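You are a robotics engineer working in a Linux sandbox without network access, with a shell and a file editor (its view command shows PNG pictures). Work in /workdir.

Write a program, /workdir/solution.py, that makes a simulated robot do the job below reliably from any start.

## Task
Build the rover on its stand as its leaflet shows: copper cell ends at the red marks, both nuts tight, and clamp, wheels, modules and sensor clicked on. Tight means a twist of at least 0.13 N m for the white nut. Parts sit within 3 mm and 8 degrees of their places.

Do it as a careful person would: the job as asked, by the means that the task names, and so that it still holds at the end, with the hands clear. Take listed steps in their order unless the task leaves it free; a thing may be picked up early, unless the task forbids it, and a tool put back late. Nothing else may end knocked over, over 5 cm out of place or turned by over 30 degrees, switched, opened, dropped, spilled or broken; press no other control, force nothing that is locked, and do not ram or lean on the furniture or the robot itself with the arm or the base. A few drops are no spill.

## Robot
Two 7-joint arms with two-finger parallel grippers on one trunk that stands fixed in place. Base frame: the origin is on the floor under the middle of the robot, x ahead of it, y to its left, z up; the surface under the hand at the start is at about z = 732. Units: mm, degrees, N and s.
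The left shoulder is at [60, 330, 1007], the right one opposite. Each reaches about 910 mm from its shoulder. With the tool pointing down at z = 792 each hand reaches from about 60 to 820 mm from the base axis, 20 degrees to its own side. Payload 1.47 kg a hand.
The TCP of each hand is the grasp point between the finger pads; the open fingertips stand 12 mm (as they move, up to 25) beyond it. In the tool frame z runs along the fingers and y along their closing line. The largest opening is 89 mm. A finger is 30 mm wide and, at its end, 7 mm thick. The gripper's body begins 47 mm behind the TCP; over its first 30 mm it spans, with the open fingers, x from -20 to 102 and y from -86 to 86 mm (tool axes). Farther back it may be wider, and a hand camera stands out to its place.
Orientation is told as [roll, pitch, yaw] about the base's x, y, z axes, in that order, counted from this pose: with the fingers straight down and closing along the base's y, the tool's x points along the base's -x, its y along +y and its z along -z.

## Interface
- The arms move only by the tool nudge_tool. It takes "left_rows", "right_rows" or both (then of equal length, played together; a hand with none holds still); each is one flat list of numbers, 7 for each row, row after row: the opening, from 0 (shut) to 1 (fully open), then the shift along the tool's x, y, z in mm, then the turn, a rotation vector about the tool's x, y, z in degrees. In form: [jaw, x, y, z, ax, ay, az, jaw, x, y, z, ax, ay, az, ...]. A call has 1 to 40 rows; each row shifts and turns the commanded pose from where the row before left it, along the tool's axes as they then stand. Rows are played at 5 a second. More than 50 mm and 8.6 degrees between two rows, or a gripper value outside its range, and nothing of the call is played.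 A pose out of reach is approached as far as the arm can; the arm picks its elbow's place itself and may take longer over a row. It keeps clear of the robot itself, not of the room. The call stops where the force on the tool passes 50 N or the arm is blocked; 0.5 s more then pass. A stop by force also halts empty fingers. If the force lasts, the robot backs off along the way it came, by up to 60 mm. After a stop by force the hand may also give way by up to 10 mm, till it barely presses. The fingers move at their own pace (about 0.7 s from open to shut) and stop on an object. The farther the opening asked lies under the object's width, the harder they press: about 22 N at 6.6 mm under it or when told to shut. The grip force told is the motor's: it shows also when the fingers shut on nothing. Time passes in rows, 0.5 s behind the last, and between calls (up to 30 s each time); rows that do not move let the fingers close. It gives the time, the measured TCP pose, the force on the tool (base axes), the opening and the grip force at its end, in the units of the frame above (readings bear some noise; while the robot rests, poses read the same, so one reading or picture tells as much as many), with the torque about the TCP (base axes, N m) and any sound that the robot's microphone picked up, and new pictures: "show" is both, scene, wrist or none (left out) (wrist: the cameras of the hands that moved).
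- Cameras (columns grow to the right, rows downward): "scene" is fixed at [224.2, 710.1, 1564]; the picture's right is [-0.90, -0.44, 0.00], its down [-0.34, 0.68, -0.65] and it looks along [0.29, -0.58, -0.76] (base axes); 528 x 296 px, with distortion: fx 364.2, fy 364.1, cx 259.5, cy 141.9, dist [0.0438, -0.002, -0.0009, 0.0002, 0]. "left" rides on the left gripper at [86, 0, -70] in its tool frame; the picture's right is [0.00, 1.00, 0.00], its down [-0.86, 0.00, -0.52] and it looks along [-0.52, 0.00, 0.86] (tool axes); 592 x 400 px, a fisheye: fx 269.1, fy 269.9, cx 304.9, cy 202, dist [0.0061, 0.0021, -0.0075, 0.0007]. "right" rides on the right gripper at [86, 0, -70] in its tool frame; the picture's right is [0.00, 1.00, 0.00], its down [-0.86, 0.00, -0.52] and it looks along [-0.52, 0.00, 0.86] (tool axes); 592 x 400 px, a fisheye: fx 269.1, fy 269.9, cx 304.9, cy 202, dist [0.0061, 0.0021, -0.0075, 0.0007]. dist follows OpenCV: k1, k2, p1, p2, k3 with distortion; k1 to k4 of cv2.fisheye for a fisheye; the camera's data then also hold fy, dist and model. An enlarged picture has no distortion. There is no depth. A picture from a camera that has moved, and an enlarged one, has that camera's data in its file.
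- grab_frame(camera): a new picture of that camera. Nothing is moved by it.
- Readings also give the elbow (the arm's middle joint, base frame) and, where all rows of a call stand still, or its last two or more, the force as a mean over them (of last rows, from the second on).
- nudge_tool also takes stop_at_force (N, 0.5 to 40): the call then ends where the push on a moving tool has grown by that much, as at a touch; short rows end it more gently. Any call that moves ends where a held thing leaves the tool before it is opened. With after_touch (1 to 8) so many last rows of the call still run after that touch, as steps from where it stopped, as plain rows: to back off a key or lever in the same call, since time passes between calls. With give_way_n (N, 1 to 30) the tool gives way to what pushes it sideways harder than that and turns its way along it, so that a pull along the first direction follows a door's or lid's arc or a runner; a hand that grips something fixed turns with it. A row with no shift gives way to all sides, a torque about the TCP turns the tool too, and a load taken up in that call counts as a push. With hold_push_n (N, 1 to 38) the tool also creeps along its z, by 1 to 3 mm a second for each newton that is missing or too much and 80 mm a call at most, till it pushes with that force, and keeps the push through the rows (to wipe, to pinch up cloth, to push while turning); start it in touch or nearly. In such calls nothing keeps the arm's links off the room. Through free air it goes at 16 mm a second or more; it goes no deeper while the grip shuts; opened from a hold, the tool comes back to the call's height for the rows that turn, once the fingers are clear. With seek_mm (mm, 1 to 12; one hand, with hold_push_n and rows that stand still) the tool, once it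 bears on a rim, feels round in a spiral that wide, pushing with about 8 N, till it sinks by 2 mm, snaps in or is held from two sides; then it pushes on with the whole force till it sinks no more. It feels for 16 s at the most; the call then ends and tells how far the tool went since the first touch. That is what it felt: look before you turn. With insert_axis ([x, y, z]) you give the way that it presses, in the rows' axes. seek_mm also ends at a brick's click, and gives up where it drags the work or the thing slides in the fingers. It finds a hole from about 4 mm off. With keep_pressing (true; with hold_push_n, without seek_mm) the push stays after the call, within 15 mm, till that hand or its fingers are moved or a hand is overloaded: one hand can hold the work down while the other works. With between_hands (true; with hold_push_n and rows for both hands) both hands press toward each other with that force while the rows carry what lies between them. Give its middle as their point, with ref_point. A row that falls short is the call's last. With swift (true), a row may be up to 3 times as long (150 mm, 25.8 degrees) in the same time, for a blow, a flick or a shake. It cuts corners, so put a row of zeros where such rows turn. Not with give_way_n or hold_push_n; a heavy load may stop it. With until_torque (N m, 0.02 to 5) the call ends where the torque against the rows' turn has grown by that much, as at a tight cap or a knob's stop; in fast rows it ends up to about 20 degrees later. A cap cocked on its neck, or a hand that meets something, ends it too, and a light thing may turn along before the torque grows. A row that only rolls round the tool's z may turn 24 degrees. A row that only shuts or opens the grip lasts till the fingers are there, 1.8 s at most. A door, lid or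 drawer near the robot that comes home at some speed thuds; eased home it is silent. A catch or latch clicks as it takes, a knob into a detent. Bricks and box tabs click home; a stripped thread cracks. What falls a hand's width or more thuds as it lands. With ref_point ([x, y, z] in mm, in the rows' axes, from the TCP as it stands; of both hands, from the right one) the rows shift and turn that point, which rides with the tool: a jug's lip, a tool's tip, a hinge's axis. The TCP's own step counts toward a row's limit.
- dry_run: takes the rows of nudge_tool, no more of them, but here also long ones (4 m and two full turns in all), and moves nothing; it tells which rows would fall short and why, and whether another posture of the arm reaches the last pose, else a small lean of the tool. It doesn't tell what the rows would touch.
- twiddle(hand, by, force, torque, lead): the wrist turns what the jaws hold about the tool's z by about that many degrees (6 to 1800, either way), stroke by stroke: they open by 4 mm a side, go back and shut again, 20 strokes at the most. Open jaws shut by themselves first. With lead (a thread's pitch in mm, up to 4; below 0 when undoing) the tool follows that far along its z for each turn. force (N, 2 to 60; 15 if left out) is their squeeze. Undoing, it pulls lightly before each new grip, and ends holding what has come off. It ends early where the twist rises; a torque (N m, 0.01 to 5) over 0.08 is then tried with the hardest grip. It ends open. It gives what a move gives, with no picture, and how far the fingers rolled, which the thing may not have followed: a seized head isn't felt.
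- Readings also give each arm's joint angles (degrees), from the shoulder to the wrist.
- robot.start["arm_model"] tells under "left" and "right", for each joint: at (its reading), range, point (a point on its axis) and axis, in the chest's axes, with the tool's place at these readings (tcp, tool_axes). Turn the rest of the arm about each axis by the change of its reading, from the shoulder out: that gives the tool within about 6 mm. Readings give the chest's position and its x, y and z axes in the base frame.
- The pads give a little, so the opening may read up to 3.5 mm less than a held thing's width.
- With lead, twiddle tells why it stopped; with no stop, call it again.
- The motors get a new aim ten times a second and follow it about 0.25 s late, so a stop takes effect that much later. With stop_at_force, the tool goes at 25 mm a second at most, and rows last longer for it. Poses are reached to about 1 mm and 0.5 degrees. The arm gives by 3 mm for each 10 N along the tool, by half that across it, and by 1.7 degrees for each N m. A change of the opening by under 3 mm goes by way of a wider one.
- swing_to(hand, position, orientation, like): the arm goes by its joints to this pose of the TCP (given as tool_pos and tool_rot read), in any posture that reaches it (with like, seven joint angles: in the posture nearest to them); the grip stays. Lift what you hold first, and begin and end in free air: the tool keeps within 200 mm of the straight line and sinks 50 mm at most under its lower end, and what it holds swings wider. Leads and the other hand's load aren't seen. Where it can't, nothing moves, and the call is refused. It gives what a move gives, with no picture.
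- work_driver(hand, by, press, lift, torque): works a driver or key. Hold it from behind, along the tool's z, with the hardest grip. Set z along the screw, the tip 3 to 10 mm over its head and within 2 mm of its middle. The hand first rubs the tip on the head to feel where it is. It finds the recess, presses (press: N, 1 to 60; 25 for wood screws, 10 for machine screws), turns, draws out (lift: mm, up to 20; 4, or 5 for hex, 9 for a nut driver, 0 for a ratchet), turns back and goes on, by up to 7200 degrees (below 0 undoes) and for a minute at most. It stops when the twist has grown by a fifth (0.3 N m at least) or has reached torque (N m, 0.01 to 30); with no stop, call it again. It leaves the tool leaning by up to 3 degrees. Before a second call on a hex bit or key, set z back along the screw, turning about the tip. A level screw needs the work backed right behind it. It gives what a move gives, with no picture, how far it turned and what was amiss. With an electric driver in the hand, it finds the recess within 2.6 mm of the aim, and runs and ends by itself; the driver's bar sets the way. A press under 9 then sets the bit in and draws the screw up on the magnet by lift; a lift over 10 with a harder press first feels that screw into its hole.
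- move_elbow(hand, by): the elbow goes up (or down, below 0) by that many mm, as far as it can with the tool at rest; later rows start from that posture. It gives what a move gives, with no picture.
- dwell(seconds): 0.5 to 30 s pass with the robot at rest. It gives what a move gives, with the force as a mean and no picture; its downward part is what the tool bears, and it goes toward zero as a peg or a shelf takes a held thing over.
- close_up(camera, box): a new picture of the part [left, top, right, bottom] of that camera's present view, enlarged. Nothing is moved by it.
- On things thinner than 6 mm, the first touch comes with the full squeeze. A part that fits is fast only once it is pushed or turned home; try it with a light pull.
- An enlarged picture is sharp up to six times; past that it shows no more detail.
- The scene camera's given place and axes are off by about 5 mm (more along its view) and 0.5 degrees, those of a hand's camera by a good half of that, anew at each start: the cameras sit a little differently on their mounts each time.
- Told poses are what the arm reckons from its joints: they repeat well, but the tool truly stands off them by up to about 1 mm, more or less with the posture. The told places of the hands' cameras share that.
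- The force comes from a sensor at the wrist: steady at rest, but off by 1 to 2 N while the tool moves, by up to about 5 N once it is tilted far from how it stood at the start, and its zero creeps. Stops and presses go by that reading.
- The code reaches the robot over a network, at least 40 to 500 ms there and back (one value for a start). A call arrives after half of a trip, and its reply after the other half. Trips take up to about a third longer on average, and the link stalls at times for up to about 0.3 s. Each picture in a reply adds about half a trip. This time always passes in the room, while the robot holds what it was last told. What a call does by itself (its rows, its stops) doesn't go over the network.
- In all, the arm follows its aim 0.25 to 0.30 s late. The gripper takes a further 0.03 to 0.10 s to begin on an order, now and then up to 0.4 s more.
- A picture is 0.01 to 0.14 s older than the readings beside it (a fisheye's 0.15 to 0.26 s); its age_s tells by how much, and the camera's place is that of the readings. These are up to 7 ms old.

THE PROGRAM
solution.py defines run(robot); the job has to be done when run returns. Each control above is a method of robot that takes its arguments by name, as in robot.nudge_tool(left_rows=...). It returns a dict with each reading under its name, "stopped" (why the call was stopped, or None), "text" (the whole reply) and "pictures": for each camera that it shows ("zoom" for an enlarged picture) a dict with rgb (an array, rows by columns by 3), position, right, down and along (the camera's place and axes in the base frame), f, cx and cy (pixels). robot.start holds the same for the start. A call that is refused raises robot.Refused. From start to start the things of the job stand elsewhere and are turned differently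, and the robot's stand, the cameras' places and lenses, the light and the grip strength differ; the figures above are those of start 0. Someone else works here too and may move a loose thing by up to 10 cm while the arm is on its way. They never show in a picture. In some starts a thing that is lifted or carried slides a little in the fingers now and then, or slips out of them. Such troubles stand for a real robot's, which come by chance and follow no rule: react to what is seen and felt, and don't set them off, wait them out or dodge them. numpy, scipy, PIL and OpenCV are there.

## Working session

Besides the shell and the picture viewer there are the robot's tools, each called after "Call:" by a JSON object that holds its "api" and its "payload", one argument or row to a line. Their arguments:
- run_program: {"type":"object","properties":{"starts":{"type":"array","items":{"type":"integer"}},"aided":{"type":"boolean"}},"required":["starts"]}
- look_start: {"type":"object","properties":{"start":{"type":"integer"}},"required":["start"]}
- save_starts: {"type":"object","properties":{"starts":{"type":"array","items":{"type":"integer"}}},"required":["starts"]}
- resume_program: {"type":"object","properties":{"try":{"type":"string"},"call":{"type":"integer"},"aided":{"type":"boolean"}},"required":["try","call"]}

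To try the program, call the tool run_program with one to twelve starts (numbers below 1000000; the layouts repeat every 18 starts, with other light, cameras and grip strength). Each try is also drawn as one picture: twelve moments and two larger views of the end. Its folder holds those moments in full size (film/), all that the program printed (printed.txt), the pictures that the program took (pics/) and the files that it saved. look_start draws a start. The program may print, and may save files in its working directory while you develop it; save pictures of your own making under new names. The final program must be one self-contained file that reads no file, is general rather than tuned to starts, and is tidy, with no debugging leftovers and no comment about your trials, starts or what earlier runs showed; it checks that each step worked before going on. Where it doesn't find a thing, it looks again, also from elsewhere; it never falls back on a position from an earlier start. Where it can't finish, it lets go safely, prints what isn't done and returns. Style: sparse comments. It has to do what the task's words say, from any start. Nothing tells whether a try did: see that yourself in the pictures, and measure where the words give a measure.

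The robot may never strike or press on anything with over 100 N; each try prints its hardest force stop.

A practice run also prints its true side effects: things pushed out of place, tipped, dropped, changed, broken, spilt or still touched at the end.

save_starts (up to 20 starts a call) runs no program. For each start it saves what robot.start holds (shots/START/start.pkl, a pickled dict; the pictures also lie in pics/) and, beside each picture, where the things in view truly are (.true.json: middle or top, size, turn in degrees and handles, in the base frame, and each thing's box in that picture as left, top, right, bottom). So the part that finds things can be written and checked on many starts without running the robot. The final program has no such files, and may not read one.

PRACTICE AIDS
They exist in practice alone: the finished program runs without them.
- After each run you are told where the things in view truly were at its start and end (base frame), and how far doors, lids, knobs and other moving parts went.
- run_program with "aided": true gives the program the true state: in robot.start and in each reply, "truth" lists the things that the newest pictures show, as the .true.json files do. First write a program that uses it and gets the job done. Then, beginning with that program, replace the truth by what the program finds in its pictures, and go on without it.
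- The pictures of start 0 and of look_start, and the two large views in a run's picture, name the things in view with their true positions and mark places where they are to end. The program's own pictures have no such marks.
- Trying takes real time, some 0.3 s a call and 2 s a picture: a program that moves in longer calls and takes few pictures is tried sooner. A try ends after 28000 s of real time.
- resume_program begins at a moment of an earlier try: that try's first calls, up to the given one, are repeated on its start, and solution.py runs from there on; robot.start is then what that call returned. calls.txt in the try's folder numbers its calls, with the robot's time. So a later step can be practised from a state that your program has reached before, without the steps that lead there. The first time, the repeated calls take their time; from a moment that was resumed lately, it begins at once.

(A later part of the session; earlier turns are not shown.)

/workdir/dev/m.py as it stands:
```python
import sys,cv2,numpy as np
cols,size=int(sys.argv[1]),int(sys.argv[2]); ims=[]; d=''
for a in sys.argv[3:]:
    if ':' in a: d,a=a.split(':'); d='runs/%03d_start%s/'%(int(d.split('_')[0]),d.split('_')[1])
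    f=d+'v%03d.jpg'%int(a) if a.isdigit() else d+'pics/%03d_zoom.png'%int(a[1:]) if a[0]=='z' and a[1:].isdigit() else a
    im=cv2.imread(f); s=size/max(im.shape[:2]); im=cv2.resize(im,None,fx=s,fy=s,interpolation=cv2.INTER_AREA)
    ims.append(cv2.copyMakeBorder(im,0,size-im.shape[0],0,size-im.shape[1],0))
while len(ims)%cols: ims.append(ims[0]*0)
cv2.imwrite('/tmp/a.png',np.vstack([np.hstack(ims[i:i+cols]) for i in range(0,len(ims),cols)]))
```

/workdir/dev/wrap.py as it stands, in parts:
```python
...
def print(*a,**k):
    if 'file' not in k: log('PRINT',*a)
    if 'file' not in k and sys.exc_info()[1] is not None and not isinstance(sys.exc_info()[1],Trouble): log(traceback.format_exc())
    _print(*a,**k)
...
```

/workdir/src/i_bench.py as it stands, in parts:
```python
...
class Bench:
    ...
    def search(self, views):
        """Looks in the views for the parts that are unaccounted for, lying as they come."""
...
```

```bash
cd /workdir; sed -n '/===== right wheel/,$p' runs/025_start92/log.txt | cut -c1-230 | head -70; sed -n 143,162p runs/025_start93/log.txt | cut -c1-220
```

```text
 368.9 ===== right wheel #193 cpu 38 rss 339
 372.7 NOT inspected holder [415.21  33.02 739.12] up [0. 0. 1.] moved [0. 0.] [0.43, 0.44] v038
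 378.5 inspect wheel [414.23 127.41 740.03] up [-0. -0.  1.] moved [3.4 0. ] [0.86, 0.88] v039
 378.5 PICK #197 wheel left cost 4.5 w 56 open 69 lean -30 ('to', 60, array([547., 164., 760.]))
 382.6 confirm [-0.08  0.43 -0.05 -0.02  0.05  0.  ] [0.88, 0.83, 0.89] v040
 386.2    #201 nudge stop_=5 [414.2 127.5 759.9] F [ 0.  -0.2  0. ] gap 68.8 | 
 389.9   picked gap 54.4 force 27.6
 399.6 held [ 0.15 -0.09 -0.18  0.03 -0.11 -0.02] [0.8, 0.8] v041
 403.0    #208 nudge stop_=3 [561.4 187.1 760.1] F [ 0.2  0.1 -0.6] gap 54.4 | 
 410.0 inspect wheel [551.7  170.18 759.89] up [ 1. -0.  0.] moved [0.7 0.1] [0.63, 0.65] v042
 410.0 PICK #212 wheel left cost 0.0 w 56 open 69 lean 0 
 413.6 confirm [-0.08  0.03  0.04 -0.02  0.06  0.  ] [0.59, 0.62, 0.63] v043
 417.6    #216 nudge stop_=5 [554.8 174.8 774.7] F [-0.4  0.   0.1] gap 68.8 | 
 421.2   picked gap 54.0 force 27.8
 426.1 held [-2.93  0.11 -1.49  0.    5.08 -0.23] [0.39, 0.4] v044
 426.1 base [-0.64 -0.84  0.03  0.   -0.    0.99] play [-0.52 -0.22  0.18] [0.69] v045
 427.4 lined [ 0.13  0.3   0.22 -0.03  0.   -0.42] 1 goal [472.9   22.05 785.24]
 429.7    #222 nudge stop_=5 [480.   21.7 785.4] F [-1.4 -0.1 -0.4] gap 54.0 | stopped in row 8 :   asked
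 446.9    #223 nudge hold_=9 seek_=3 [481.5  21.6 784.2] F [-7.3 -2.3 -0.5] gap 54.0 | the left tool went since the first touch: [1.2, 0.1, -1.0]
 448.6    #224 nudge hold_=8 [481.6  22.3 783.7] F [-7.9 -0.9 -0.2] gap 54.0 | 
 450.2    #225 nudge hold_=16 [482.2  22.3 783. ] F [-15.1   0.2   1.2] gap 54.0 | 
 451.9    #226 nudge hold_=25 [482.8  21.7 781.5] F [-24.8   1.1   2.3] gap 54.0 | 
 451.9 NOT HOME [-0.65 -3.52 -4.01 -1.3   1.93 -0.43]
 453.5    #227 nudge  [484.7  23.5 789.1] F [-0.3 -0.4 -0.3] gap 54.0 | heard: pop
 453.5 REACH [-15.37  -2.26  -3.57   0.44   1.21  -0.47] [468.9   22.09 785.24] [ 22.9  23.2  13.9 120.8 -16.5  32.4  50.3] (array([[ 39.56,  21.76,  -1.81, 122.67,  -4.6 ,  31.73,  42.39]]), array([0.03])) 
right_grasp_force: 0.0
right_joint angles: [-24.0, -29.3, 6.5, 130.4, 3.2, 78.8, -78.7]
right_elbow: [-27.0, -284.9, 1288.1]
left joints allow a turn about the tool's z of: [250.0, -180.0]
chest position: [-0.2, 0.2, 1007.0]
chest axes: [[1.0, 0.0, 0.0], [0.0, 1.0, 0.0], [0.0, 0.0, 1.0]]
heard: pop
 453.5 PRINT right wheel: the left hand did not arrive (out of reach)
 463.1    #233 nudge stop_=3 [491.3 120.5 783.2] F [-0.2 -0.4  0.6] gap 54.0 | stopped in row 2 :   asked
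 477.4 IDENTIFY True wheel [491.77 129.94 760.07] up [ 1.  0. -0.] top 732.0 q 0.75 3s truth None v048
 485.5 inspect wheel [491.69 130.23 759.93] up [ 1. -0.  0.] moved [0.3 0.1] [0.75, 0.75] v049
 485.5 PICK #243 wheel left cost 0.3 w 56 open 69 lean 0 
 488.7 confirm [ 0.15 -0.09  0.05  0.07 -0.01  0.  ] [0.72, 0.72, 0.73] v050
 492.8    #247 nudge stop_=5 [492.1 123.  775.2] F [-0.7  0.3 -0.3] gap 68.8 | 
 496.2   picked gap 54.0 force 27.7
 500.3 held [ 0.31 -0.01 -0.96  0.   -0.24  0.21] [0.68, 0.69] v051
 500.3 base [ 0.01  0.13 -0.   -0.    0.   -0.47] play [-0.52 -0.09 -0.29] [0.71] v052
 502.9 lined [-0.23 -0.1  -0.33 -0.32  0.15  0.17] 2 goal [475.61  22.45 784.95]
 505.6    #254 nudge stop_=5 [484.5  20.8 785.1] F [-1.5 -0.3  0. ] gap 54.0 | stopped in row 11 :   asked
 508.9    #255 nudge hold_=9 seek_=3 [493.9  23.3 786.4] F [-1.4  0.  -0.4] gap 54.0 | the left tool went since the first touch: [8.7, 2.2, 1.4] / stopped in row 5 : it sank and bears again, or is held from two sides
 510.5    #256 nudge hold_=8 [494.2  23.2 786.4] F [-7.7  2.1  2.9] gap 54.0 | 
 512.2    #257 nudge hold_=16 [494.6  23.2 786.8] F [-14.1   3.6   5.3] gap 54.0 | 
 513.8    #258 nudge hold_=25 [495.1  23.3 786.8] F [-25.1   7.3  11.1] gap 54.0 | 
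 513.8 NOT HOME [-1.6   6.23  1.56 -2.85  0.46 -0.98]
 519.8 held [ 0.16  0.04 -0.12 -0.   -0.12  0.03] [0.66, 0.67] v053
 519.8 base [ 0.24 -0.16 -0.04  0.   -0.    0.09] play [-0.28 -0.25 -0.19] [0.64] v054
 523.2 lined [-0.5  -0.11  0.28  0.08 -0.17  0.13] 3 goal [475.17  22.15 785.04]
 526.3    #266 nudge stop_=5 [488.1  21.7 785.3] F [-0.7 -0.1 -0.6] gap 54.0 | 
 527.9    #267 nudge hold_=8 [493.1  21.6 785.1] F [-7.8  1.3  1.6] gap 54.0 | 
 529.6    #268 nudge hold_=16 [493.5  21.6 785.1] F [-16.6   5.2   5.6] gap 54.0 | 
 531.2    #269 nudge hold_=25 [494.   21.6 785.3] F [-25.9   8.7  10.5] gap 54.0 | 
 531.2 NOT HOME [ 0.1   5.9   0.05 -1.77  0.15 -1.23]
 537.1 held [ 0.13 -0.02 -0.07 -0.   -0.12 -0.01] [0.67, 0.67] v055
 537.1 base [ 0.04  0.   -0.03  0.   -0.    0.01] play [-0.23 -0.25 -0.19] [0.66] v056
 538.6 lined [-0.01 -0.21  0.22  0.08  0.51 -0.15] 1 goal [475.04  22.08 785.12]
 541.6    #275 nudge stop_=5 [488.1  21.2 785.4] F [-0.9  0.1 -0.8] gap 54.0 | 
 543.3    #276 nudge hold_=8 [492.5  20.8 784.8] F [-8.1  1.9  3.4] gap 54.0 | 
 544.9    #277 nudge hold_=16 [493.4  21.  785.2] F [-15.4   4.4   6.5] gap 54.0 | 
 546.6    #278 nudge hold_=25 [493.8  20.9 785.1] F [-25.3   6.8  11.1] gap 54.0 | 
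 546.6 NOT HOME [ 0.6   5.81 -0.19 -1.19 -0.06 -1.25]
 550.2 PRINT right wheel: the right wheel did not go on
 560.5    #286 nudge stop_=3 [471.4 123.3 775.8] F [-0.6  0.1 -0.4] gap 54.0 | 
 577.5 IDENTIFY True wheel [471.47 130.84 759.35] up [ 1.  0. -0.] top 732.0 q 0.63 4s truth None v059
 590.1 inspect wheel [471.48 131.14 759.85] up [1. 0. 0.] moved [0.6 0.4] [0.55, 0.54] v060
 590.1 PICK #296 wheel left cost 0.5 w 56 open 69 lean 0 
 516.9    #265 nudge hold_=9 seek_=3 [501.2   2.7 795.3] F [-2.2 -0.8  8.2] gap 50.4 | the left tool went since the first touch: [-2.1, 3.2, -4.2]
 516.9 PUSHED [-2.11 -0.56 -0.9   0.05  0.02 -0.65]
 521.7 base [-0.33 -0.08 -0.    0.   -0.    0.85] play [ 0.43  0.2  -0.92] [0.66] v058
 521.7 SEATED cell 1 [-0.53 -0.24  0.93 -0.19 -0.    0.16] [0.72] v059
 521.7 ===== cell 2 #269 cpu 50 rss 339
 528.4 base [-0.66 -0.45  0.16  0.   -0.    0.06] play [ 0.43  0.2  -0.92] [0.75] v060
 528.4 red 0.00
 528.4 red 1.00
 534.8 inspect cell [358.92 -82.67 744.85] up [ 0.   -0.02  1.  ] moved [0.8 1.4] [0.83, 0.83] v061
 534.8 PICK #273 cell left cost 0.2 w 50 open 63 lean 0 
 537.0 confirm [-0.1  -0.02 -0.06  0.76 -0.    0.5 ] [0.83, 0.84, 0.78] v062
 540.6    #277 nudge stop_=5 [361.1 -83.9 768.3] F [ 0.  -0.4 -0.2] gap 62.9 | 
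 541.5    #278 nudge  [361.2 -83.7 769.1] F [ 0.3 -0.2  1. ] gap 49.2 | stops so far: 1, the hardest at 50 N / stopped in row 1 : the force on the tool passed its limit at 50 N (the readings are from after the stop)
 543.4   picked gap 49.2 force 22.2
 549.1 held [-0.74 -0.83 -0.44 -0.35  0.    0.4 ] [0.81, 0.8] v063
 549.1 base [-0.04  0.11  0.05 -0.    0.   -0.03] play [ 0.43  0.2  -0.92] [0.74] v064
 550.4 lined [ 0.31 -0.34 -0.06 -0.22 -0.33 -0.13] 1 goal [500.31 -14.1  807.26]
 553.0    #283 nudge stop_=5 [502.1 -15.2 798.1] F [-0.9 -0.1  3.4] gap 49.2 | stops so far: 1, the hardest at 50 N
 564.3    #284 nudge hold_=9 seek_=3 [500.1 -15.4 796.2] F [ 0.3 -0.7  0.5] gap 49.2 | the left tool went since the first touch: [-1.9, -0.2, -1.8] / stops so far: 1, the hardest at 50 N / stopped in row 5 : it sank and 
 564.3 PUSHED [ 0.89 -1.99 -0.24  0.57 -0.07  1.43]
```

```bash
cd /workdir; cat src/d_parts.py
```

```text
# ---------------------------------------------------------------- the kit

TABLE_HEIGHT, STAND = 732.0, 26.0
STUDS, THREAD = (-27.0, 76.0), 5.5
SOCKETS = (-29.2, 3.3, 67.6)
SLOTS = (-26.25, -8.75, 8.75, 26.25)


def chassis_shape():
    """The chassis on its stand. Origin in the middle of the plate's top, x to the front."""
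    shape = Shape().box(both(89.7), both(44.7), (-4, 0), ORANGE)
    shape.box(both(96.4), both(30), (-STAND, -1.2), TABLE, edges=False)
    shape.box((7, 45), both(51.5), (-STAND, -1.2), TABLE, edges=False)
    for side in (-1, 1):
        shape.pocket(-51, side * 33, (64.7, 18.7), 2.5, 0, 6, 1, ORANGE)
    shape.pocket(25, 0, (75, 59), 2.5, 0, 4, 1, ORANGE)
    shape.box((-57.9, -44.1), both(7.75), (0, 22), ORANGE).box((-54, -48), both(3), (22, 30.5), ORANGE)
    for x in STUDS:
        shape.box((x - 3.9, x + 3.9), both(14.8), (0, 24), ORANGE).rod(2, (x, 0, 29.2), 2.5, 10.4, STEEL)
    return shape


def motor_shape():
    shape = Shape().box((-32, 8.2), both(11.05), (0, 18), YELLOW, fillet=1.8)
    shape.rod(0, (18.4, 0, 9), 9, 21.4, STEEL).rod(0, (30.55, 0, 9), 8.45, 2.9, DARK)
    return shape.rod(2, (-20, 0, 20.5), 5, 6, WHITE).rod(2, (-20, 0, 28.3), 3, 9.6, WHITE)


def wheel_shape():
    return Shape().rod(2, (0, 0, 8), 27.93, 16, DARK).rod(2, (0, 0, 8), 19.93, 16.02, PALE)


def clamp_shape():
    shape = Shape().box(both(7.9), both(41.9), both(4.35), DARK)
    return shape.outline(both(3.2), both(3.2), 4.35).outline(both(3.2), both(3.2), -4.35)


def holder_shape():
    shape = Shape().box(both(35.4), both(26), (0, 2.7), DARK, edges=False)
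    for side in (-1, 1):
        shape.box(both(36.85), (side * 25.9, side * 28.87), (0.1, 14.3), DARK)
    for x in np.arange(-2, 3) * 17.5:
        shape.box((x - 0.45, x + 0.45), both(25.9), (2.7 * (abs(x) < 30), 11), DARK)
    return shape


def cell_shape():
    shape = Shape().rod(1, (0, -8.1, 0), 7.08, 33.7, TEAL).rod(1, (0, 16.2, 0), 7.08, 14.9, COPPER)
    return shape.rod(1, (0, 24.3, 0), 2.5, 1.3, STEEL)


def deck_shape():
    shape = Shape().box(both(76.93), both(27.92), (0, 3), PURPLE)
    for x in STUDS:
        shape.ring(2, (x - 37, 0, 3), 2.95)
    for x in SOCKETS:
        shape.pocket(x, 0, (9.15, 26.55), 2.5, 3, 10.5, 1.05, DARK)
    return shape


def nut_shape():
    return Shape().rod(2, (0, 0, 8.95), 10.5, 10.1, WHITE).rod(2, (0, 0, 2), 6.3, 4, WHITE).ring(2, (0, 0, 14), 2.75)


def plug():
    return Shape().box(both(4.4), both(13), (0, 6.3), DARK)


def module_shape(tint, top, height):
    return plug().box(both(9.4), both(17.9), (6.2, 9.4), tint).box(both(top[0]), both(top[1]), (9.4, height), DARK)


def sensor_shape():
    shape = plug().box((-5.3, -2.6), both(21.9), (6.2, 28), BLUE)
    return shape.rod(0, (1.85, -12.5, 17.85), 8, 8.9, STEEL).rod(0, (1.85, 12.5, 17.85), 8, 8.9, STEEL)


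def stable_ups(corners):
    """The directions that can point up while a body with its weight at the origin lies still."""
    ups, a = [], np.radians(np.arange(0, 360, 15))
    for up in (Z, -Z, X, -X, Y, -Y, *-ConvexHull(corners).equations[:, :3]):
        height = -(corners @ up).min()
        foot = corners[corners @ up < 0.7 - height] @ onto(up, Z).T
        support = (foot[:, :2] @ [np.cos(a), np.sin(a)]).max(0).min()
        if support > 0.11 * height and all(up @ other < 0.985 for other in ups):
            ups.append(up)
    return np.array(ups)


class Kind:
    """A sort of part.

    pinches: ways to hold it, each a closing axis, a width, and the middle and half size of the faces at the pads;
    spin: the axis about which it is round; flips: the axes about which half a turn leaves it the same;
    rest: how high above the table it may lie; tips: the last angle of a quarter turn that it makes by its own weight;
    slack: how far from its seat a picture may show it when it is in place."""

    def __init__(self, name, shape, count, pinches, spin=None, flips=(), rest=0.0, tips=0.0, slack=2.8):
        self.name, self.shape, self.count = name, shape, count
        self.spin, self.rest, self.tips, self.slack = spin, rest, tips, slack
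        self.pinches = [(axis, width, np.array(middle, float), np.array(half, float))
                        for axis, width, middle, half in pinches]
        self.corners = shape.corners()
        self.middle = np.mean(shape.extent(), axis=0)
        self.radius = np.linalg.norm(self.corners - self.middle, axis=1).max()
        self.points = surface(shape.bounds(), 6.0)
        turns = [axis * 180 for axis in flips] if spin is None else [spin * by for by in range(15, 360, 15)]
        self.twins = [np.eye(4)] + [frame(axes=turn(vector)) for vector in turns]
        self.ups, self.faces = stable_ups(self.corners - shape.centroid()), []
        for up in self.ups:
            if all((apply(twin, up) @ axes[2]) < 0.985 for twin in self.twins for axes in self.faces):
                self.faces.append(onto(up, Z))

    def resting(self, axes, spot):
        """The pose with these axes that has the part's middle over a spot and its lowest point on it."""
        position = spot - axes @ self.middle
        position[2] = spot[2] - (self.corners @ axes[2]).min()
        return frame(position, axes)

    def level(self, axes):
        """The nearest axes with which the part lies still on a table."""
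        ups = self.ups
        if self.spin is not None:
            along = ups @ self.spin[:, None]
            ups = unit(along * self.spin + np.sqrt(1 - np.minimum(along ** 2, 1)) * unit(axes[2] * (1 - self.spin)))
        return onto(axes @ ups[(ups @ axes[2]).argmax()], Z) @ axes

    def settled(self, pose, floor):
        return self.upright(self.resting(self.level(pose[:3, :3]), np.r_[apply(pose, self.middle)[:2], floor]))

    def released(self, now, up):
        """The direction that points up when the part is let go, so that it comes to lie with another one up."""
        return unit(up + unit(np.round(now)) * np.tan(np.radians(self.tips)))

    def tilt(self, up, other):
        """The angle between two of the part's directions, up to its symmetry."""
        return min(angle(apply(twin, up), other) for twin in self.twins)

    def lies_at(self, pose, seat):
        if self.spin is None:
            swing = min(apart(pose @ twin, seat)[1] for twin in self.twins)
        else:
            swing = angle(pose[:3, :3] @ self.spin, seat[:3, :3] @ self.spin)
        return swing < 5 and np.linalg.norm(apply(pose, self.middle) - apply(seat, self.middle)) < self.slack

    def upright(self, pose):
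        """The same pose, spun about the part's own axis to a standard angle if it is round."""
        if self.spin is None or abs(pose[2, :3] @ self.spin) > 0.7:
            return pose
        mark, up = np.roll(self.spin, 1), pose[2, :3]
        return pose @ frame(axes=turn(self.spin * np.degrees(np.arctan2(up @ np.cross(self.spin, mark), up @ mark))))


CHASSIS = chassis_shape()
MODULE_PINCHES = [(Y, 36, (0, 0, 8), (9, 0, 1.5)), (X, 19, (0, 0, 8), (0, 15, 1.5))]
DECK = Kind("deck", deck_shape(), 1, rest=8,
            pinches=[(X, 14.1, (3.3, 0, 8), (0, 15, 2.7)), (Y, 56, (3, 0, 1.5), (15, 0, 1.5))])
WHEEL = Kind("wheel", wheel_shape(), 2, spin=Z, pinches=[(X, 55.9, (0, 0, 8), (0, 2, 8))])
MOTOR = Kind("motor", motor_shape(), 2, tips=15,
             pinches=[(X, 64, (0, 0, 9), (0, 7, 7)), (Y, 22, (-4, 0, 9), (10, 0, 8)), (Z, 18, (4, 0, 9), (8, 9, 0))])
HOLDER = Kind("holder", holder_shape(), 1, flips=(Z,),
              pinches=[(Y, 58, (0, 0, 7), (15, 0, 7)), (X, 73, (0, 0, 6), (0, 15, 5))])
CELL = Kind("cell", cell_shape(), 4, spin=Y, rest=3, slack=3.8,
            pinches=[(Y, 50, (0, 0, 0), (5, 0, 5)), (X, 14.2, (0, 0, 0), (0, 15, 2))])
DRIVER = Kind("driver", module_shape(RED, (6.93, 7.95), 20.3), 1, flips=(Z,), pinches=MODULE_PINCHES)
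CONTROLLER = Kind("controller", module_shape(GREEN, (4.9, 14.9), 13.95), 1, flips=(Z,), pinches=MODULE_PINCHES)
NUT = Kind("nut", nut_shape(), 2, spin=Z, pinches=[(Y, 21, (0, 0, 9), (2, 0, 5))])
SENSOR = Kind("sensor", sensor_shape(), 1,
              pinches=[(Y, 44, (-4, 0, 17), (1.5, 0, 10)), (Y, 42.5, (2, 0, 17.85), (4, 0, 1)),
                       (X, 11.7, (0.5, 0, 18), (0, 15, 7))])
CLAMP = Kind("clamp", clamp_shape(), 1, flips=(X, Y, Z),
             pinches=[(X, 16, (0, 0, 0), (0, 42, 4.5)), (Y, 84, (0, 0, 0), (8, 0, 4.5)), (Z, 9, (0, 0, 0), (8, 42, 0))])
KINDS = [DECK, WHEEL, MOTOR, HOLDER, CELL, DRIVER, CONTROLLER, NUT, SENSOR, CLAMP]


class Part:
    """pose is in the base frame while the part is loose; fitted is its pose on the chassis once it is in place."""

    def __init__(self, kind, pose):
        self.kind, self.pose, self.fitted, self.view = kind, pose, None, None

    @property
    def bottom(self):
        return apply(self.pose, self.kind.corners)[:, 2].min()

    @property
    def middle(self):
        return apply(self.pose, self.kind.middle)

    @property
    def propped(self):
        return angle(self.pose[2, :3], self.kind.level(self.pose[:3, :3])[2]) > 15


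class Job:
    """A part's seat on the chassis or on an earlier part, and the grips that can bring it there.

    grips: fingertip place and camera heading in the base's frame, width, leans and a handicap.
    way: the direction in which the part goes on; depth: how far it travels from first touch to its seat;
    drop: how far above its seat it is let go."""

    def __init__(self, name, kind, seat, grips, depth, base=None, way=-Z, clicks=False, drop=0.0):
        self.name, self.kind, self.seat, self.depth, self.base = name, kind, seat, depth, base
        self.way, self.clicks, self.drop, self.part = way, clicks, drop, None
        self.grips = []
        rolls = (0, -15, 15, -30, 30) if kind is WHEEL else (0,)
        for tip, yaw, width, leans, handicap in grips:
            for side, lean, roll in itertools.product((0, 180), leans, rolls):
                axes, rise = hand_axes(yaw + side, lean), 15 * np.sin(np.radians(abs(lean)))
                tool = frame(np.array(tip) + Z * rise - axes[:, 2] * tip_depth(width), axes)
                grip = frame(axes=turn(Z * roll)) @ inverse(seat) @ tool
                self.grips.append((grip, width, handicap + abs(lean) / 20 + abs(roll) / 30))


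def leaflet():
    """The jobs in the leaflet's order."""
    level, leaning, motors, wheels = (0,), (0, -12, 12), [], []
    for side, name in ((1, "left"), (-1, "right")):
        outward = turn(X * -90 * side)
        motors.append(Job(name + " motor", MOTOR, frame((-51, side * 24, 11), outward),
                          [((-48, side * 33, 9), 0, 18, leaning, 0), ((-51, side * 33, 8.5), 90, 64, level, 1)], 6))
        wheels.append(Job(name + " wheel", WHEEL, frame((-71, side * 47.5, 11), outward),
                          [((-71, side * 62, 4), 90, 55.9, level, 0)], 10, way=-side * Y, clicks=True))
    clamp = Job("clamp", CLAMP, frame((-51, 0, 26.5)), [((-51, 12, 24), 90, 16, level, 0)], 9, clicks=True)
    holder = Job("holder", HOLDER, frame((25, 0, 0)), [((25, 0, 6.5), 0, 58, leaning, 0)], 4)
    cells = [Job(f"cell {k + 1}", CELL, frame((x, 0, 11)), [((x, 0, 12.5), 0, 50, level, 0)], 10.6, holder, drop=3.1)
             for k, x in enumerate(SLOTS)]
    deck = Job("deck", DECK, frame((37, 0, 24)),
               [((40.3, 0, 28.3), 90, 14.1, leaning, 0), ((40, 0, 22), 0, 56, leaning, 1)], 11)
    nuts = [Job(name + " nut", NUT, frame((x, 0, 27)), [((x, 0, 35.7), yaw, 21, level, 0) for yaw in (0, 90)], 8)
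            for name, x in zip(("rear", "front"), STUDS)]
    plugged = [(DRIVER, (0, 0, 7.7), 36), (CONTROLLER, (0, 0, 7.7), 36), (SENSOR, (-1, 0, 14), 44)]
    modules = [Job(kind.name, kind, frame((x, 0, 4.2)), [(x * X + tip, 0, width, leaning, 0)], 6.5, deck, clicks=True)
               for (kind, tip, width), x in zip(plugged, SOCKETS)]
    return [*motors, clamp, *wheels, holder, *cells, deck, *nuts, *modules]
```

```bash
cd /workdir; python3 dev/m.py 3 480 25_92:42 43 44 45 51 52; sed -n '/#222/,/#228/p' runs/025_start92/calls.txt | cut -c1-200 | head; grep -n "^22[2-9]\|^ *22[2-9]" runs/025_start92/calls.txt | cut -c1-250
```

```text
222:222 429.7 s nudge_tool
223:223 446.9 s nudge_tool
224:224 448.6 s nudge_tool
225:225 450.2 s nudge_tool
226:226 451.9 s nudge_tool
227:227 453.5 s nudge_tool
228:228 454.6 s nudge_tool
229:229 456.4 s nudge_tool
```

View /tmp/a.png

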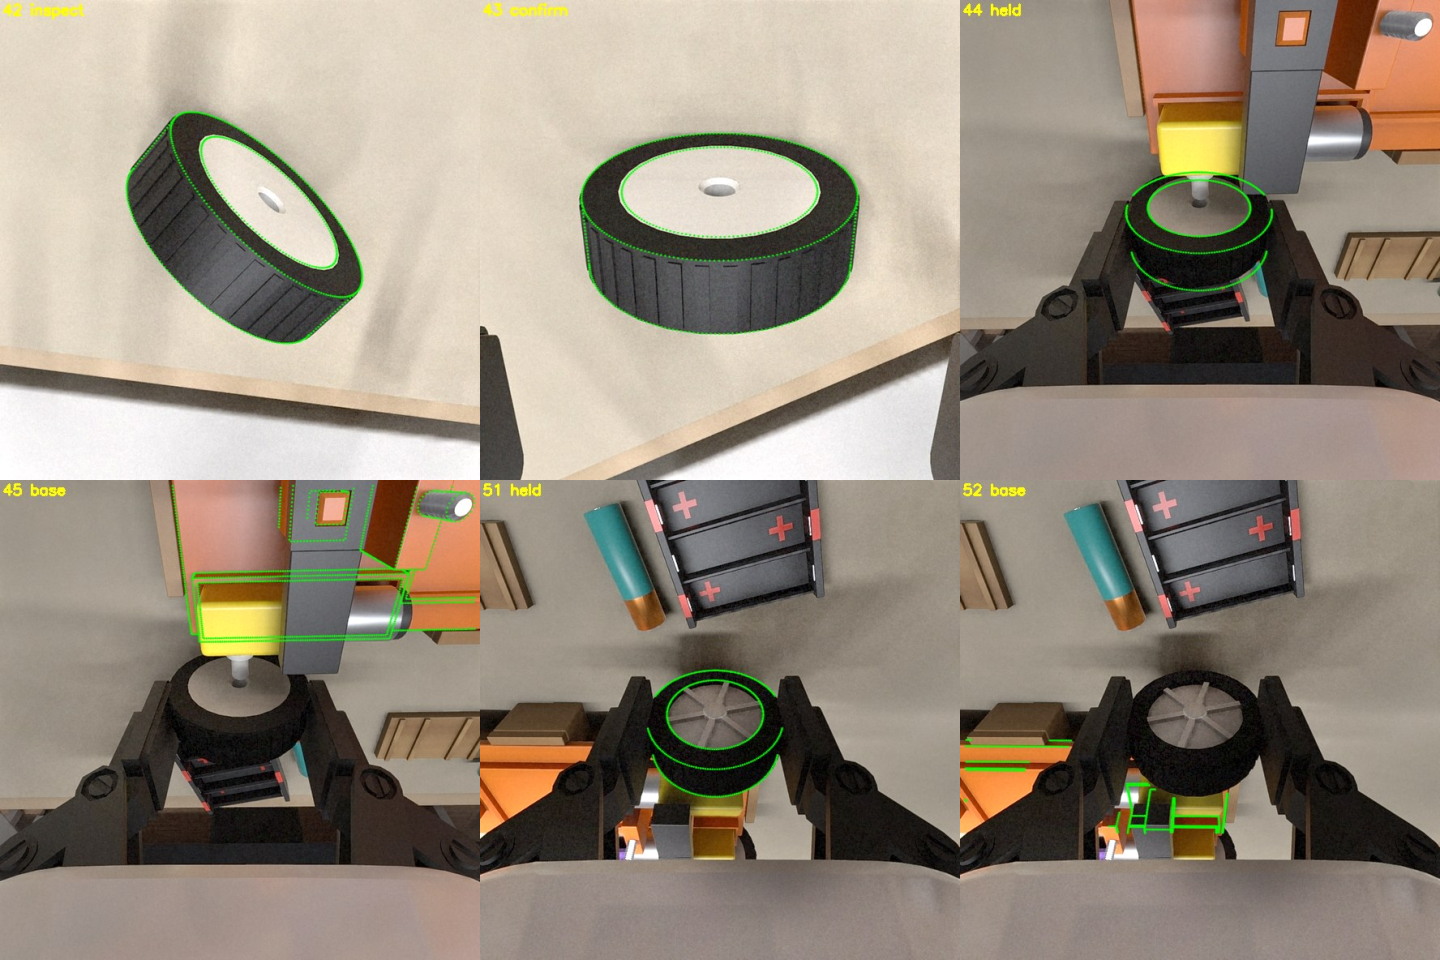

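```bash
cd /workdir; cat dev/lib.py; cat src/c_edge.py; sed -n 1,140p src/h_eyes.py
```

```text
import pickle, sys, time, glob, os
os.environ['OMP_NUM_THREADS']='1'
for f in sorted(glob.glob('/workdir/src/*.py')): exec(compile(open(f).read(),f,'exec'))
np.set_printoptions(precision=2,suppress=True,linewidth=170)
def L(f): return pickle.load(open(f,'rb'))
STARTS=(1,3,4,5,7,8,13,14,15,17)
def D(s): return L(f'/workdir/runs/007_start{s}/data.pkl')
def mkview(p,mount=np.eye(4)):
    told=told_camera(p); v=View(p,told@mount); v.told=told; v.tool=told@inverse(CAMERA)
    if 'gap' in p: v.covers=[(fingers(p['gap']),v.tool)]
    return v
def draw(view, items, name=None, step=0.7,size=None):
    im=(255*np.clip(view.image/np.percentile(view.image,99.5),0,1)**0.7).astype(np.uint8)[:,:,::-1].copy()
    for k,(s,T) in enumerate(items):
        p,t,n=visible_edges(s,T,view,step,[it for j,it in enumerate(items) if j!=k])
        for u,v in view.project(p): cv2.circle(im,(int(round(u*16)),int(round(v*16))),10,(0,255,0),-1,cv2.LINE_AA,4)
    if size: im=cv2.resize(im,None,fx=size/im.shape[1],fy=size/im.shape[1],interpolation=cv2.INTER_AREA)
    if name: cv2.imwrite(name,im)
    return im
def montage(ims,cols,name='/tmp/a.png'):
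    ims=list(ims); H=max(i.shape[0] for i in ims); W=max(i.shape[1] for i in ims)
    ims=[cv2.copyMakeBorder(i,0,H-i.shape[0],0,W-i.shape[1],0) for i in ims]
    while len(ims)%cols: ims.append(ims[0]*0)
    cv2.imwrite(name,np.vstack([np.hstack(ims[i:i+cols]) for i in range(0,len(ims),cols)]))
def label(im,t): cv2.putText(im,str(t),(3,14),0,0.45,(0,255,255),1); return im
NAMES={'gear motor':'motor','battery holder':'holder','dry cell':'cell','deck board':'deck','motor clamp':'clamp','rover wheel':'wheel','white nut':'nut','driver module':'driver','controller module':'controller','range sensor':'sensor'}
SH={k.name:k.shape for k in KINDS}; KD={k.name:k for k in KINDS}
def truth_pose(t):
    k=NAMES[t['name']]; lo,hi=SH[k].extent()
    return frame(t['centre'],turn(Z*t['yaw']))@frame(-(lo+hi)/2)
BAL=np.float32([1.04,1,0.92])
def balance_of(p,mount,C):
    v=View(p,told_camera(p)@mount,BAL); a=np.radians(np.arange(0,360,2))
    P=C+np.stack([np.outer([75,85,95,105],np.cos(a)),np.outer([120,130,140,150],np.sin(a)),np.full((4,180),-26.)],-1)
    c=v.sample(P)[v.shows(P)]; c=c[classify(c)[TABLE]>.3]; c=np.median(c/c[:,1:2],0)/MAT_COLOUR
    return np.float32(BAL*c/c[1])
def mkview(p,mount=np.eye(4),bal=BAL):
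    told=told_camera(p); v=View(p,told@mount,bal); v.told=told; v.tool=told@inverse(CAMERA)
    if 'gap' in p: v.covers=[(fingers(p['gap']),v.tool)]
    return v
PAL=np.float32([(120,130,130),(90,130,170),(0,0,0),(255,255,255),(160,120,120),(0,120,255),(0,80,160),(0,0,255),(0,255,255),(0,200,0),(200,200,0),(255,60,0),(255,0,160)])
def paint(t):
    t=t*np.float32([1,.8,1,1,.35,1,.99,1,1,1,1,1,1]).reshape(-1,*[1]*(t.ndim-1))
    return np.uint8(np.where(t.max(0)[...,None]>.3,PAL[t.argmax(0)],(80,0,80)))
class Rb: pass
def state(path):
    if 'load_state' not in globals():
        src=open('/workdir/dev/wrap.py').read(); exec('import pickle\n_S={}\n'+src[src.index('def _known'):src.index("@_wrap(Hand,'reach')")],globals())
    jobs=leaflet(); return load_state(Rb(),path,jobs),jobs
def kept(path):
    d=L(path); v=View(dict(d['lens'],rgb=d['rgb']),d['camera'],d['balance']); v.tool=d['tool']; v.covers=[(fingers(d['gap']),v.tool)]
    return v,KD[d['kind']],d['pose'],[(SH.get(n,CHASSIS),T) for n,T in d['others']]


def visible_edges(shape, pose, view, step, others=()):
    """Edge points of a shape that a view shows, with their directions and the normals of their sight planes."""
    eye = apply(inverse(pose), view.eye)
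    local, tangents = shape.edge_points(eye, step)
    points, tangents = apply(pose, local), tangents @ pose[:3, :3].T
    normals = np.cross(tangents, unit(points - view.eye))
    keep = view.shows(points) & (np.linalg.norm(normals, axis=1) > 0.3)
    keep[keep] = shape.cast(eye, local[keep], -0.04)[0] > 1
    keep[keep] = ~view.hides(points[keep], others)
    return points[keep], tangents[keep], unit(normals[keep])


def edge_profiles(view, points, tangents, normals, width):
    pixel = view.pixel_size(points)
    step = max(0.6 * pixel, width / 30)
    offsets = np.arange(-int(width / step) - 3, int(width / step) + 4) * step
    colours = np.mean([view.sample((points + tangents * s * pixel)[:, None] + offsets[:, None] * normals[:, None])
                       for s in (-3, -1.5, 0, 1.5, 3)], axis=0)
    slope = ndimage.gaussian_filter1d(colours, 1.1, axis=1, order=1, mode="nearest")
    return offsets, np.linalg.norm(slope, axis=2) / (colours.mean(2) + 0.25)


def nearest_edges(offsets, strength, spread):
    """For each profile the offset of its likeliest edge, and how far to trust it."""
    a, b, c = strength[:, :-2], strength[:, 1:-1], strength[:, 2:]
    vertex = np.clip((a - c) / np.minimum(2 * (a - 2 * b + c), -1e-9), -0.5, 0.5)
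    at = offsets[1:-1] + (offsets[1] - offsets[0]) * vertex
    trust = np.where((b > a) & (b >= c), b ** 2 / (b ** 2 + 0.05 ** 2), 0) * np.exp(-0.5 * (at / spread) ** 2)
    best = (np.arange(len(b)), (trust * b ** 0.3).argmax(1))
    return at[best], trust[best]


def freedoms(axes=np.eye(3), **spread):
    """Twists of one standard deviation along (x, y, z) and about (a, b, c) some axes, in the order given."""
    twists = np.kron(np.eye(2), axes.T)
    return np.array([twists["xyzabc".index(name)] * size for name, size in spread.items()])


def edge_motion(points, normals, pose, freedom):
    return np.hstack([normals, np.radians(np.cross(points - pose[:3, 3], normals))]) @ freedom.T


def search_edges(shape, pose, views, freedom, others):
    """The best match on a grid over the first three freedoms."""
    step = np.linalg.norm(np.ptp(shape.extent(), axis=0)) / 40
    seen = [(view, *visible_edges(shape, pose, view, step, others)) for view in views]
    seen = [(view, p, t, n, edge_motion(p, n, pose, freedom[:3])) for view, p, t, n in seen if len(p) > 5]
    if not seen:
        return np.zeros(3)
    reach = 2.5 * np.percentile(np.abs(np.vstack([s[4] for s in seen])), 85, axis=0)
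    pitch = max(0.25, reach.prod() ** (1 / 3) / 11)
    grid = lattice(*(np.linspace(-2.5, 2.5, 2 * int(r / pitch + 0.7) + 1) * (r > 0.3 * pitch) for r in reach))
    score, count = np.zeros(len(grid)), 0
    for view, points, tangents, normals, motion in seen:
        offsets, strength = edge_profiles(view, points, tangents, normals, 1.5 * reach.max() + 1)
        spacing = offsets[1] - offsets[0]
        table = ndimage.gaussian_filter1d(strength ** 2 / (strength ** 2 + 0.06 ** 2), 0.4 * pitch / spacing, axis=1)
        table[:, [0, -1]] = np.median(table)
        column = np.float32(grid) @ np.float32(motion.T / spacing) + np.float32(len(offsets) / 2)
        row = np.arange(len(points), dtype=np.int32) * len(offsets)
        score += np.float32(table).ravel()[np.clip(column, 0, len(offsets) - 1).astype(np.int32) + row].sum(1)
        count += len(points)
    return grid[np.argmax(score / count - 0.004 * (grid ** 2).sum(1))]


class Fit:
    """A shape's pose matched to the edges in some views.

    quality is the share of its edges that were found; evidence also grows with their number."""

    def __init__(self, shape, pose, views, freedom, others=(), search=True):
        u, step = np.zeros(len(freedom)), np.linalg.norm(np.ptp(shape.extent(), axis=0)) / 70
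        if search:
            u[:3] = search_edges(shape, pose, views, freedom, others)
        self.quality, self.evidence, self.information = 0.0, 0.0, np.zeros((6, 6))
        for spread in (0.9, 0.6, 0.45, 0.3, 0.25):
            self.pose = moved(pose, u @ freedom)
            rows = []
            for view in views:
                points, tangents, normals = visible_edges(shape, self.pose, view, step, others)
                if len(points) > 5:
                    width = max(spread, 0.8 * view.pixel_size(points))
                    gap, trust = nearest_edges(*edge_profiles(view, points, tangents, normals, 2.5 * width), width)
                    motion = edge_motion(points, normals, self.pose, np.eye(6))
                    rows.append(np.column_stack([motion, gap, trust, trust / width ** 2]))
            if not rows:
                return
            rows = np.vstack(rows)
            J, gap, weight = rows[:, :6], rows[:, 6], rows[:, 8] / 4
            self.quality, self.information = rows[:, 7].mean(), J.T @ (J * weight[:, None])
            self.evidence = (self.quality - 0.4) * len(rows)
            u += np.linalg.solve(freedom @ self.information @ freedom.T + np.eye(len(u)),
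                                 freedom @ J.T @ (weight * gap) - u)
        self.pose = moved(pose, u @ freedom)


def best_fit(fits):
    return max(fits, key=lambda fit: fit.quality)


# ---------------------------------------------------------------- finding things

def fit_chassis(view, pose, rough):
    if rough:
        pose = Fit(CHASSIS, pose, [view], freedoms(x=4, y=4, c=0.7, z=4, a=1, b=1)).pose
    return Fit(CHASSIS, pose, [view], freedoms(view.camera[:3, :3], x=0.7, y=0.7, z=3 if rough else 1, a=1, b=1, c=1))


def face_chassis(view, guess):
    """The level pose near a guess in which the chassis fits a view best, either way round."""
    starts = [guess @ frame(axes=turn(Z * (flip + by))) for flip in (0, 180) for by in range(-6, 7, 2)]
    pose = best_fit(fit_chassis(view, start, True) for start in starts).pose
    return frame(np.r_[pose[:2, 3], guess[2, 3]], turn(Z * heading(pose[:3, 0])))


def weights(fit):
    """What scales a twist from a fit's pose to standard deviations, with the arm's own error."""
    spread = np.linalg.inv(fit.information + 1e-6 * np.eye(6)) + np.diag([0.09] * 3 + [0.004] * 3)
    return np.linalg.cholesky(np.linalg.inv(spread)).T


def calibrate(hand, views, pose, felt):
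    """Finds how the camera sits on the hand, and where the chassis is by this arm's reckoning.

    felt is a point on the chassis's top."""
    for modes in ((True,), (True, False), (True, False), (False,)):
        fits = [best_fit(fit_chassis(view, pose, rough) for rough in modes) for view in views]
        seen = [(view.told, inverse(view.camera) @ fit.pose, weights(fit))
                for view, fit in zip(views, fits) if fit.quality > 0.42]
        if len(seen) < 3:
            raise Trouble(f"the {hand.name} camera did not make out the chassis")

        def misfit(x):
            mount, chassis = frame(x[:3], turn(x[3:6])), moved(pose, x[6:])
            sights = [weight @ twist_between(chassis, told @ mount @ found) for told, found, weight in seen]
            touch, tilt = apply(inverse(chassis), felt)[2:], np.degrees(chassis[:2, 2])
            return np.concatenate([*sights, x[:6] / (3, 3, 5, 0.4, 0.4, 0.4), touch / 0.15, tilt / 0.12])

        x = least_squares(misfit, np.zeros(12), loss="soft_l1").x
        hand.mount, pose = frame(x[:3], turn(x[3:6])), moved(pose, x[6:])
        for view in views:
            view.camera = view.told @ hand.mount
    hand.chassis = pose


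def balance_on_mat(hand, view, chassis):
    a = np.radians(np.arange(0, 360, 2))
    radii = np.array([120, 130, 140, 150])
    ring = apply(chassis, points_from(np.outer(radii, np.cos(a)), np.outer(radii - 45, np.sin(a)), -STAND))
    colours = view.sample(ring)[view.shows(ring)]
    light, a, b = chroma(colours)
    colours = colours[(light > 0.6 * np.percentile(light, 70)) & (np.hypot(a, b) < 0.4)]
    if len(colours) > 40:
        cast = np.median(colours / colours[:, 1:2], 0) / MAT_COLOUR
        hand.balance = np.float32(hand.balance * cast / cast[1])


def headings(kind, axes):
    """The turns about the vertical that have to be tried to match a part lying with these axes."""
    if kind.spin is not None and abs(axes[2] @ kind.spin) > 0.9:
        return np.zeros(1)
    full = 180 if any(np.trace(twin[:3, :3] @ turn(axes[2] * 180)) > 2.5 for twin in kind.twins) else 360
    return np.arange(0, full, np.clip(380 / kind.radius, 5, 15))


def spot_kind(plan, kind, floor, count, allowed):
    """The best few places of a kind of part, lying as it comes, in a plan; with their scores."""
    poses = [kind.resting(turn(Z * yaw), np.r_[plan.centre[:2], floor]) for yaw in headings(kind, np.eye(3))]
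    scores, which = plan.match(kind.shape, poses)
    scores, found = scores * allowed, []
    for _ in range(count):
        at = np.unravel_index(scores.argmax(), scores.shape)
        found.append((float(scores[at]), shifted(poses[which[at]], plan.points[at] - plan.centre)))
        local = apply(inverse(found[-1][1]), plan.points + (0, 0, apply(found[-1][1], kind.middle)[2] - plan.centre[2]))
        lo, hi = kind.shape.extent()
        scores[((local > lo - 6) & (local < hi + 6)).all(-1)] = 0
    return found


def colour_match(kind, pose, view, radius, others, turns=(0,)):
    """For each turn, the best score of a part's colours near a pose in one view, and the pose there."""
    middle = apply(pose, kind.middle)
    step = max(0.8, kind.radius / 24, view.pixel_size(middle[None]))
    plan = Plan([view], middle, 1.3 * kind.radius + radius + 8, step, others)
    near, found = np.linalg.norm(plan.points - middle, axis=-1) <= radius, []
    for by in turns:
        start = turned(pose, Z * by, middle)
        scores = plan.match(kind.shape, [start])[0] * near
        at = np.unravel_index(scores.argmax(), scores.shape)
        found.append((float(scores[at]), shifted(start, plan.points[at] - middle)))
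    return found


def without_spin(kind, pose, freedom):
    if kind.spin is not None:
        axis = pose[:3, :3] @ kind.spin
        freedom[:, 3:] -= np.outer(freedom[:, 3:] @ axis, axis)
    return freedom


def loose_freedoms(kind, pose, view, lateral, depth, yaw, tilt):
    """Freedoms of a lying part: across the line of sight and in yaw first, then along that line and in tilt."""
    sight = unit(apply(pose, kind.middle) - view.eye)
    right = unit(np.cross(sight, view.camera[:3, 1]))
    across = freedoms(np.column_stack([right, np.cross(sight, right), sight]), x=lateral, y=lateral, z=depth)
    turns = without_spin(kind, pose, freedoms(c=yaw, a=tilt, b=tilt))
    return np.vstack([across[:2], turns[:1], across[2:], turns[1:]])


def fit_near(kind, pose, view, others):
    return Fit(kind.shape, pose, [view], loose_freedoms(kind, pose, view, 1.2, 4, 90 / kind.radius + 1, 3), others)


def likely_headings(kind, pose, view, radius, others):
    """Poses near this one, turned about the vertical, whose colours match best; with their scores."""
    found = colour_match(kind, pose, view, radius, others, headings(kind, pose[:3, :3]))
    scores = np.array([score for score, _ in found])
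    peak = (scores >= np.roll(scores, 1)) & (scores >= np.roll(scores, -1)) & (scores >= 0.8 * scores.max())
    return [found[k] for k in np.argsort(-scores) if peak[k]][:3]


def fit_loose(kind, pose, view, others):
    """A lying part's colour score and fit in a close view. Turns and tilts are tried, as it may lie on something."""
    found = likely_headings(kind, pose, view, 11, others)
    best = best_fit(fit_near(kind, start, view, others) for _, start in found)
    if best.quality < 0.55 or kind is DECK:
        start, middle = best.pose, apply(best.pose, kind.middle)
        for axis, by in itertools.product((start[:3, k] for k in range(3) if abs(start[2, k]) < 0.7), (-14, -7, 7, 14)):
            if abs(by) * np.abs(np.cross(apply(start, kind.corners) - middle, axis)[:, 2]).max() < 650:
                best = best_fit([best, fit_near(kind, turned(start, axis * by, middle), view, others)])
    return found[0][0], best_fit([best, fit_near(kind, best.pose, view, others)])


def laid_flat(kind, fit, view, others, floor):
    """The fit again with the part flat on the table, if the picture bears that out."""
    pose, middle = fit.pose, apply(fit.pose, kind.middle)
    axes = kind.level(pose[:3, :3])
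    flat = kind.resting(axes, np.r_[middle[:2], floor])
```

```bash
cd /workdir; grep -h " held " runs/02[0125]_start*/log.txt | awk '{print}' | python3 -c "
import sys,re
import numpy as np
rows=[]
for l in sys.stdin:
    m=re.search(r'held \[(.*?)\] \[(.*?)\]',l)
    d=np.array(m.group(1).split(),float); q=[float(x) for x in m.group(2).split(',')]
    rows.append((max(q),*d))
r=np.array(rows); print(len(r), np.percentile(r[:,0],[0,0.5,1,2,5,10,50]))
"; grep " held " runs/02[0125]_start*/log.txt | python3 -c "
import sys,re
import numpy as np
for l in sys.stdin:
    m=re.search(r'held \[(.*?)\] \[(.*?)\]',l)
    d=np.array(m.group(1).split(),float); q=[float(x) for x in m.group(2).split(',')]
    if max(q)<0.5 or np.abs(d[:3]).max()>2.3 or np.abs(d[3:]).max()>4: print(l.strip()[5:])
"
```

```text
Traceback (most recent call last):
  File "<string>", line 7, in <module>
    d=np.array(m.group(1).split(),float); q=[float(x) for x in m.group(2).split(',')]
               ^^^^^^^
AttributeError: 'NoneType' object has no attribute 'group'
Traceback (most recent call last):
  File "<string>", line 6, in <module>
    d=np.array(m.group(1).split(),float); q=[float(x) for x in m.group(2).split(',')]
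               ^^^^^^^
AttributeError: 'NoneType' object has no attribute 'group'
```

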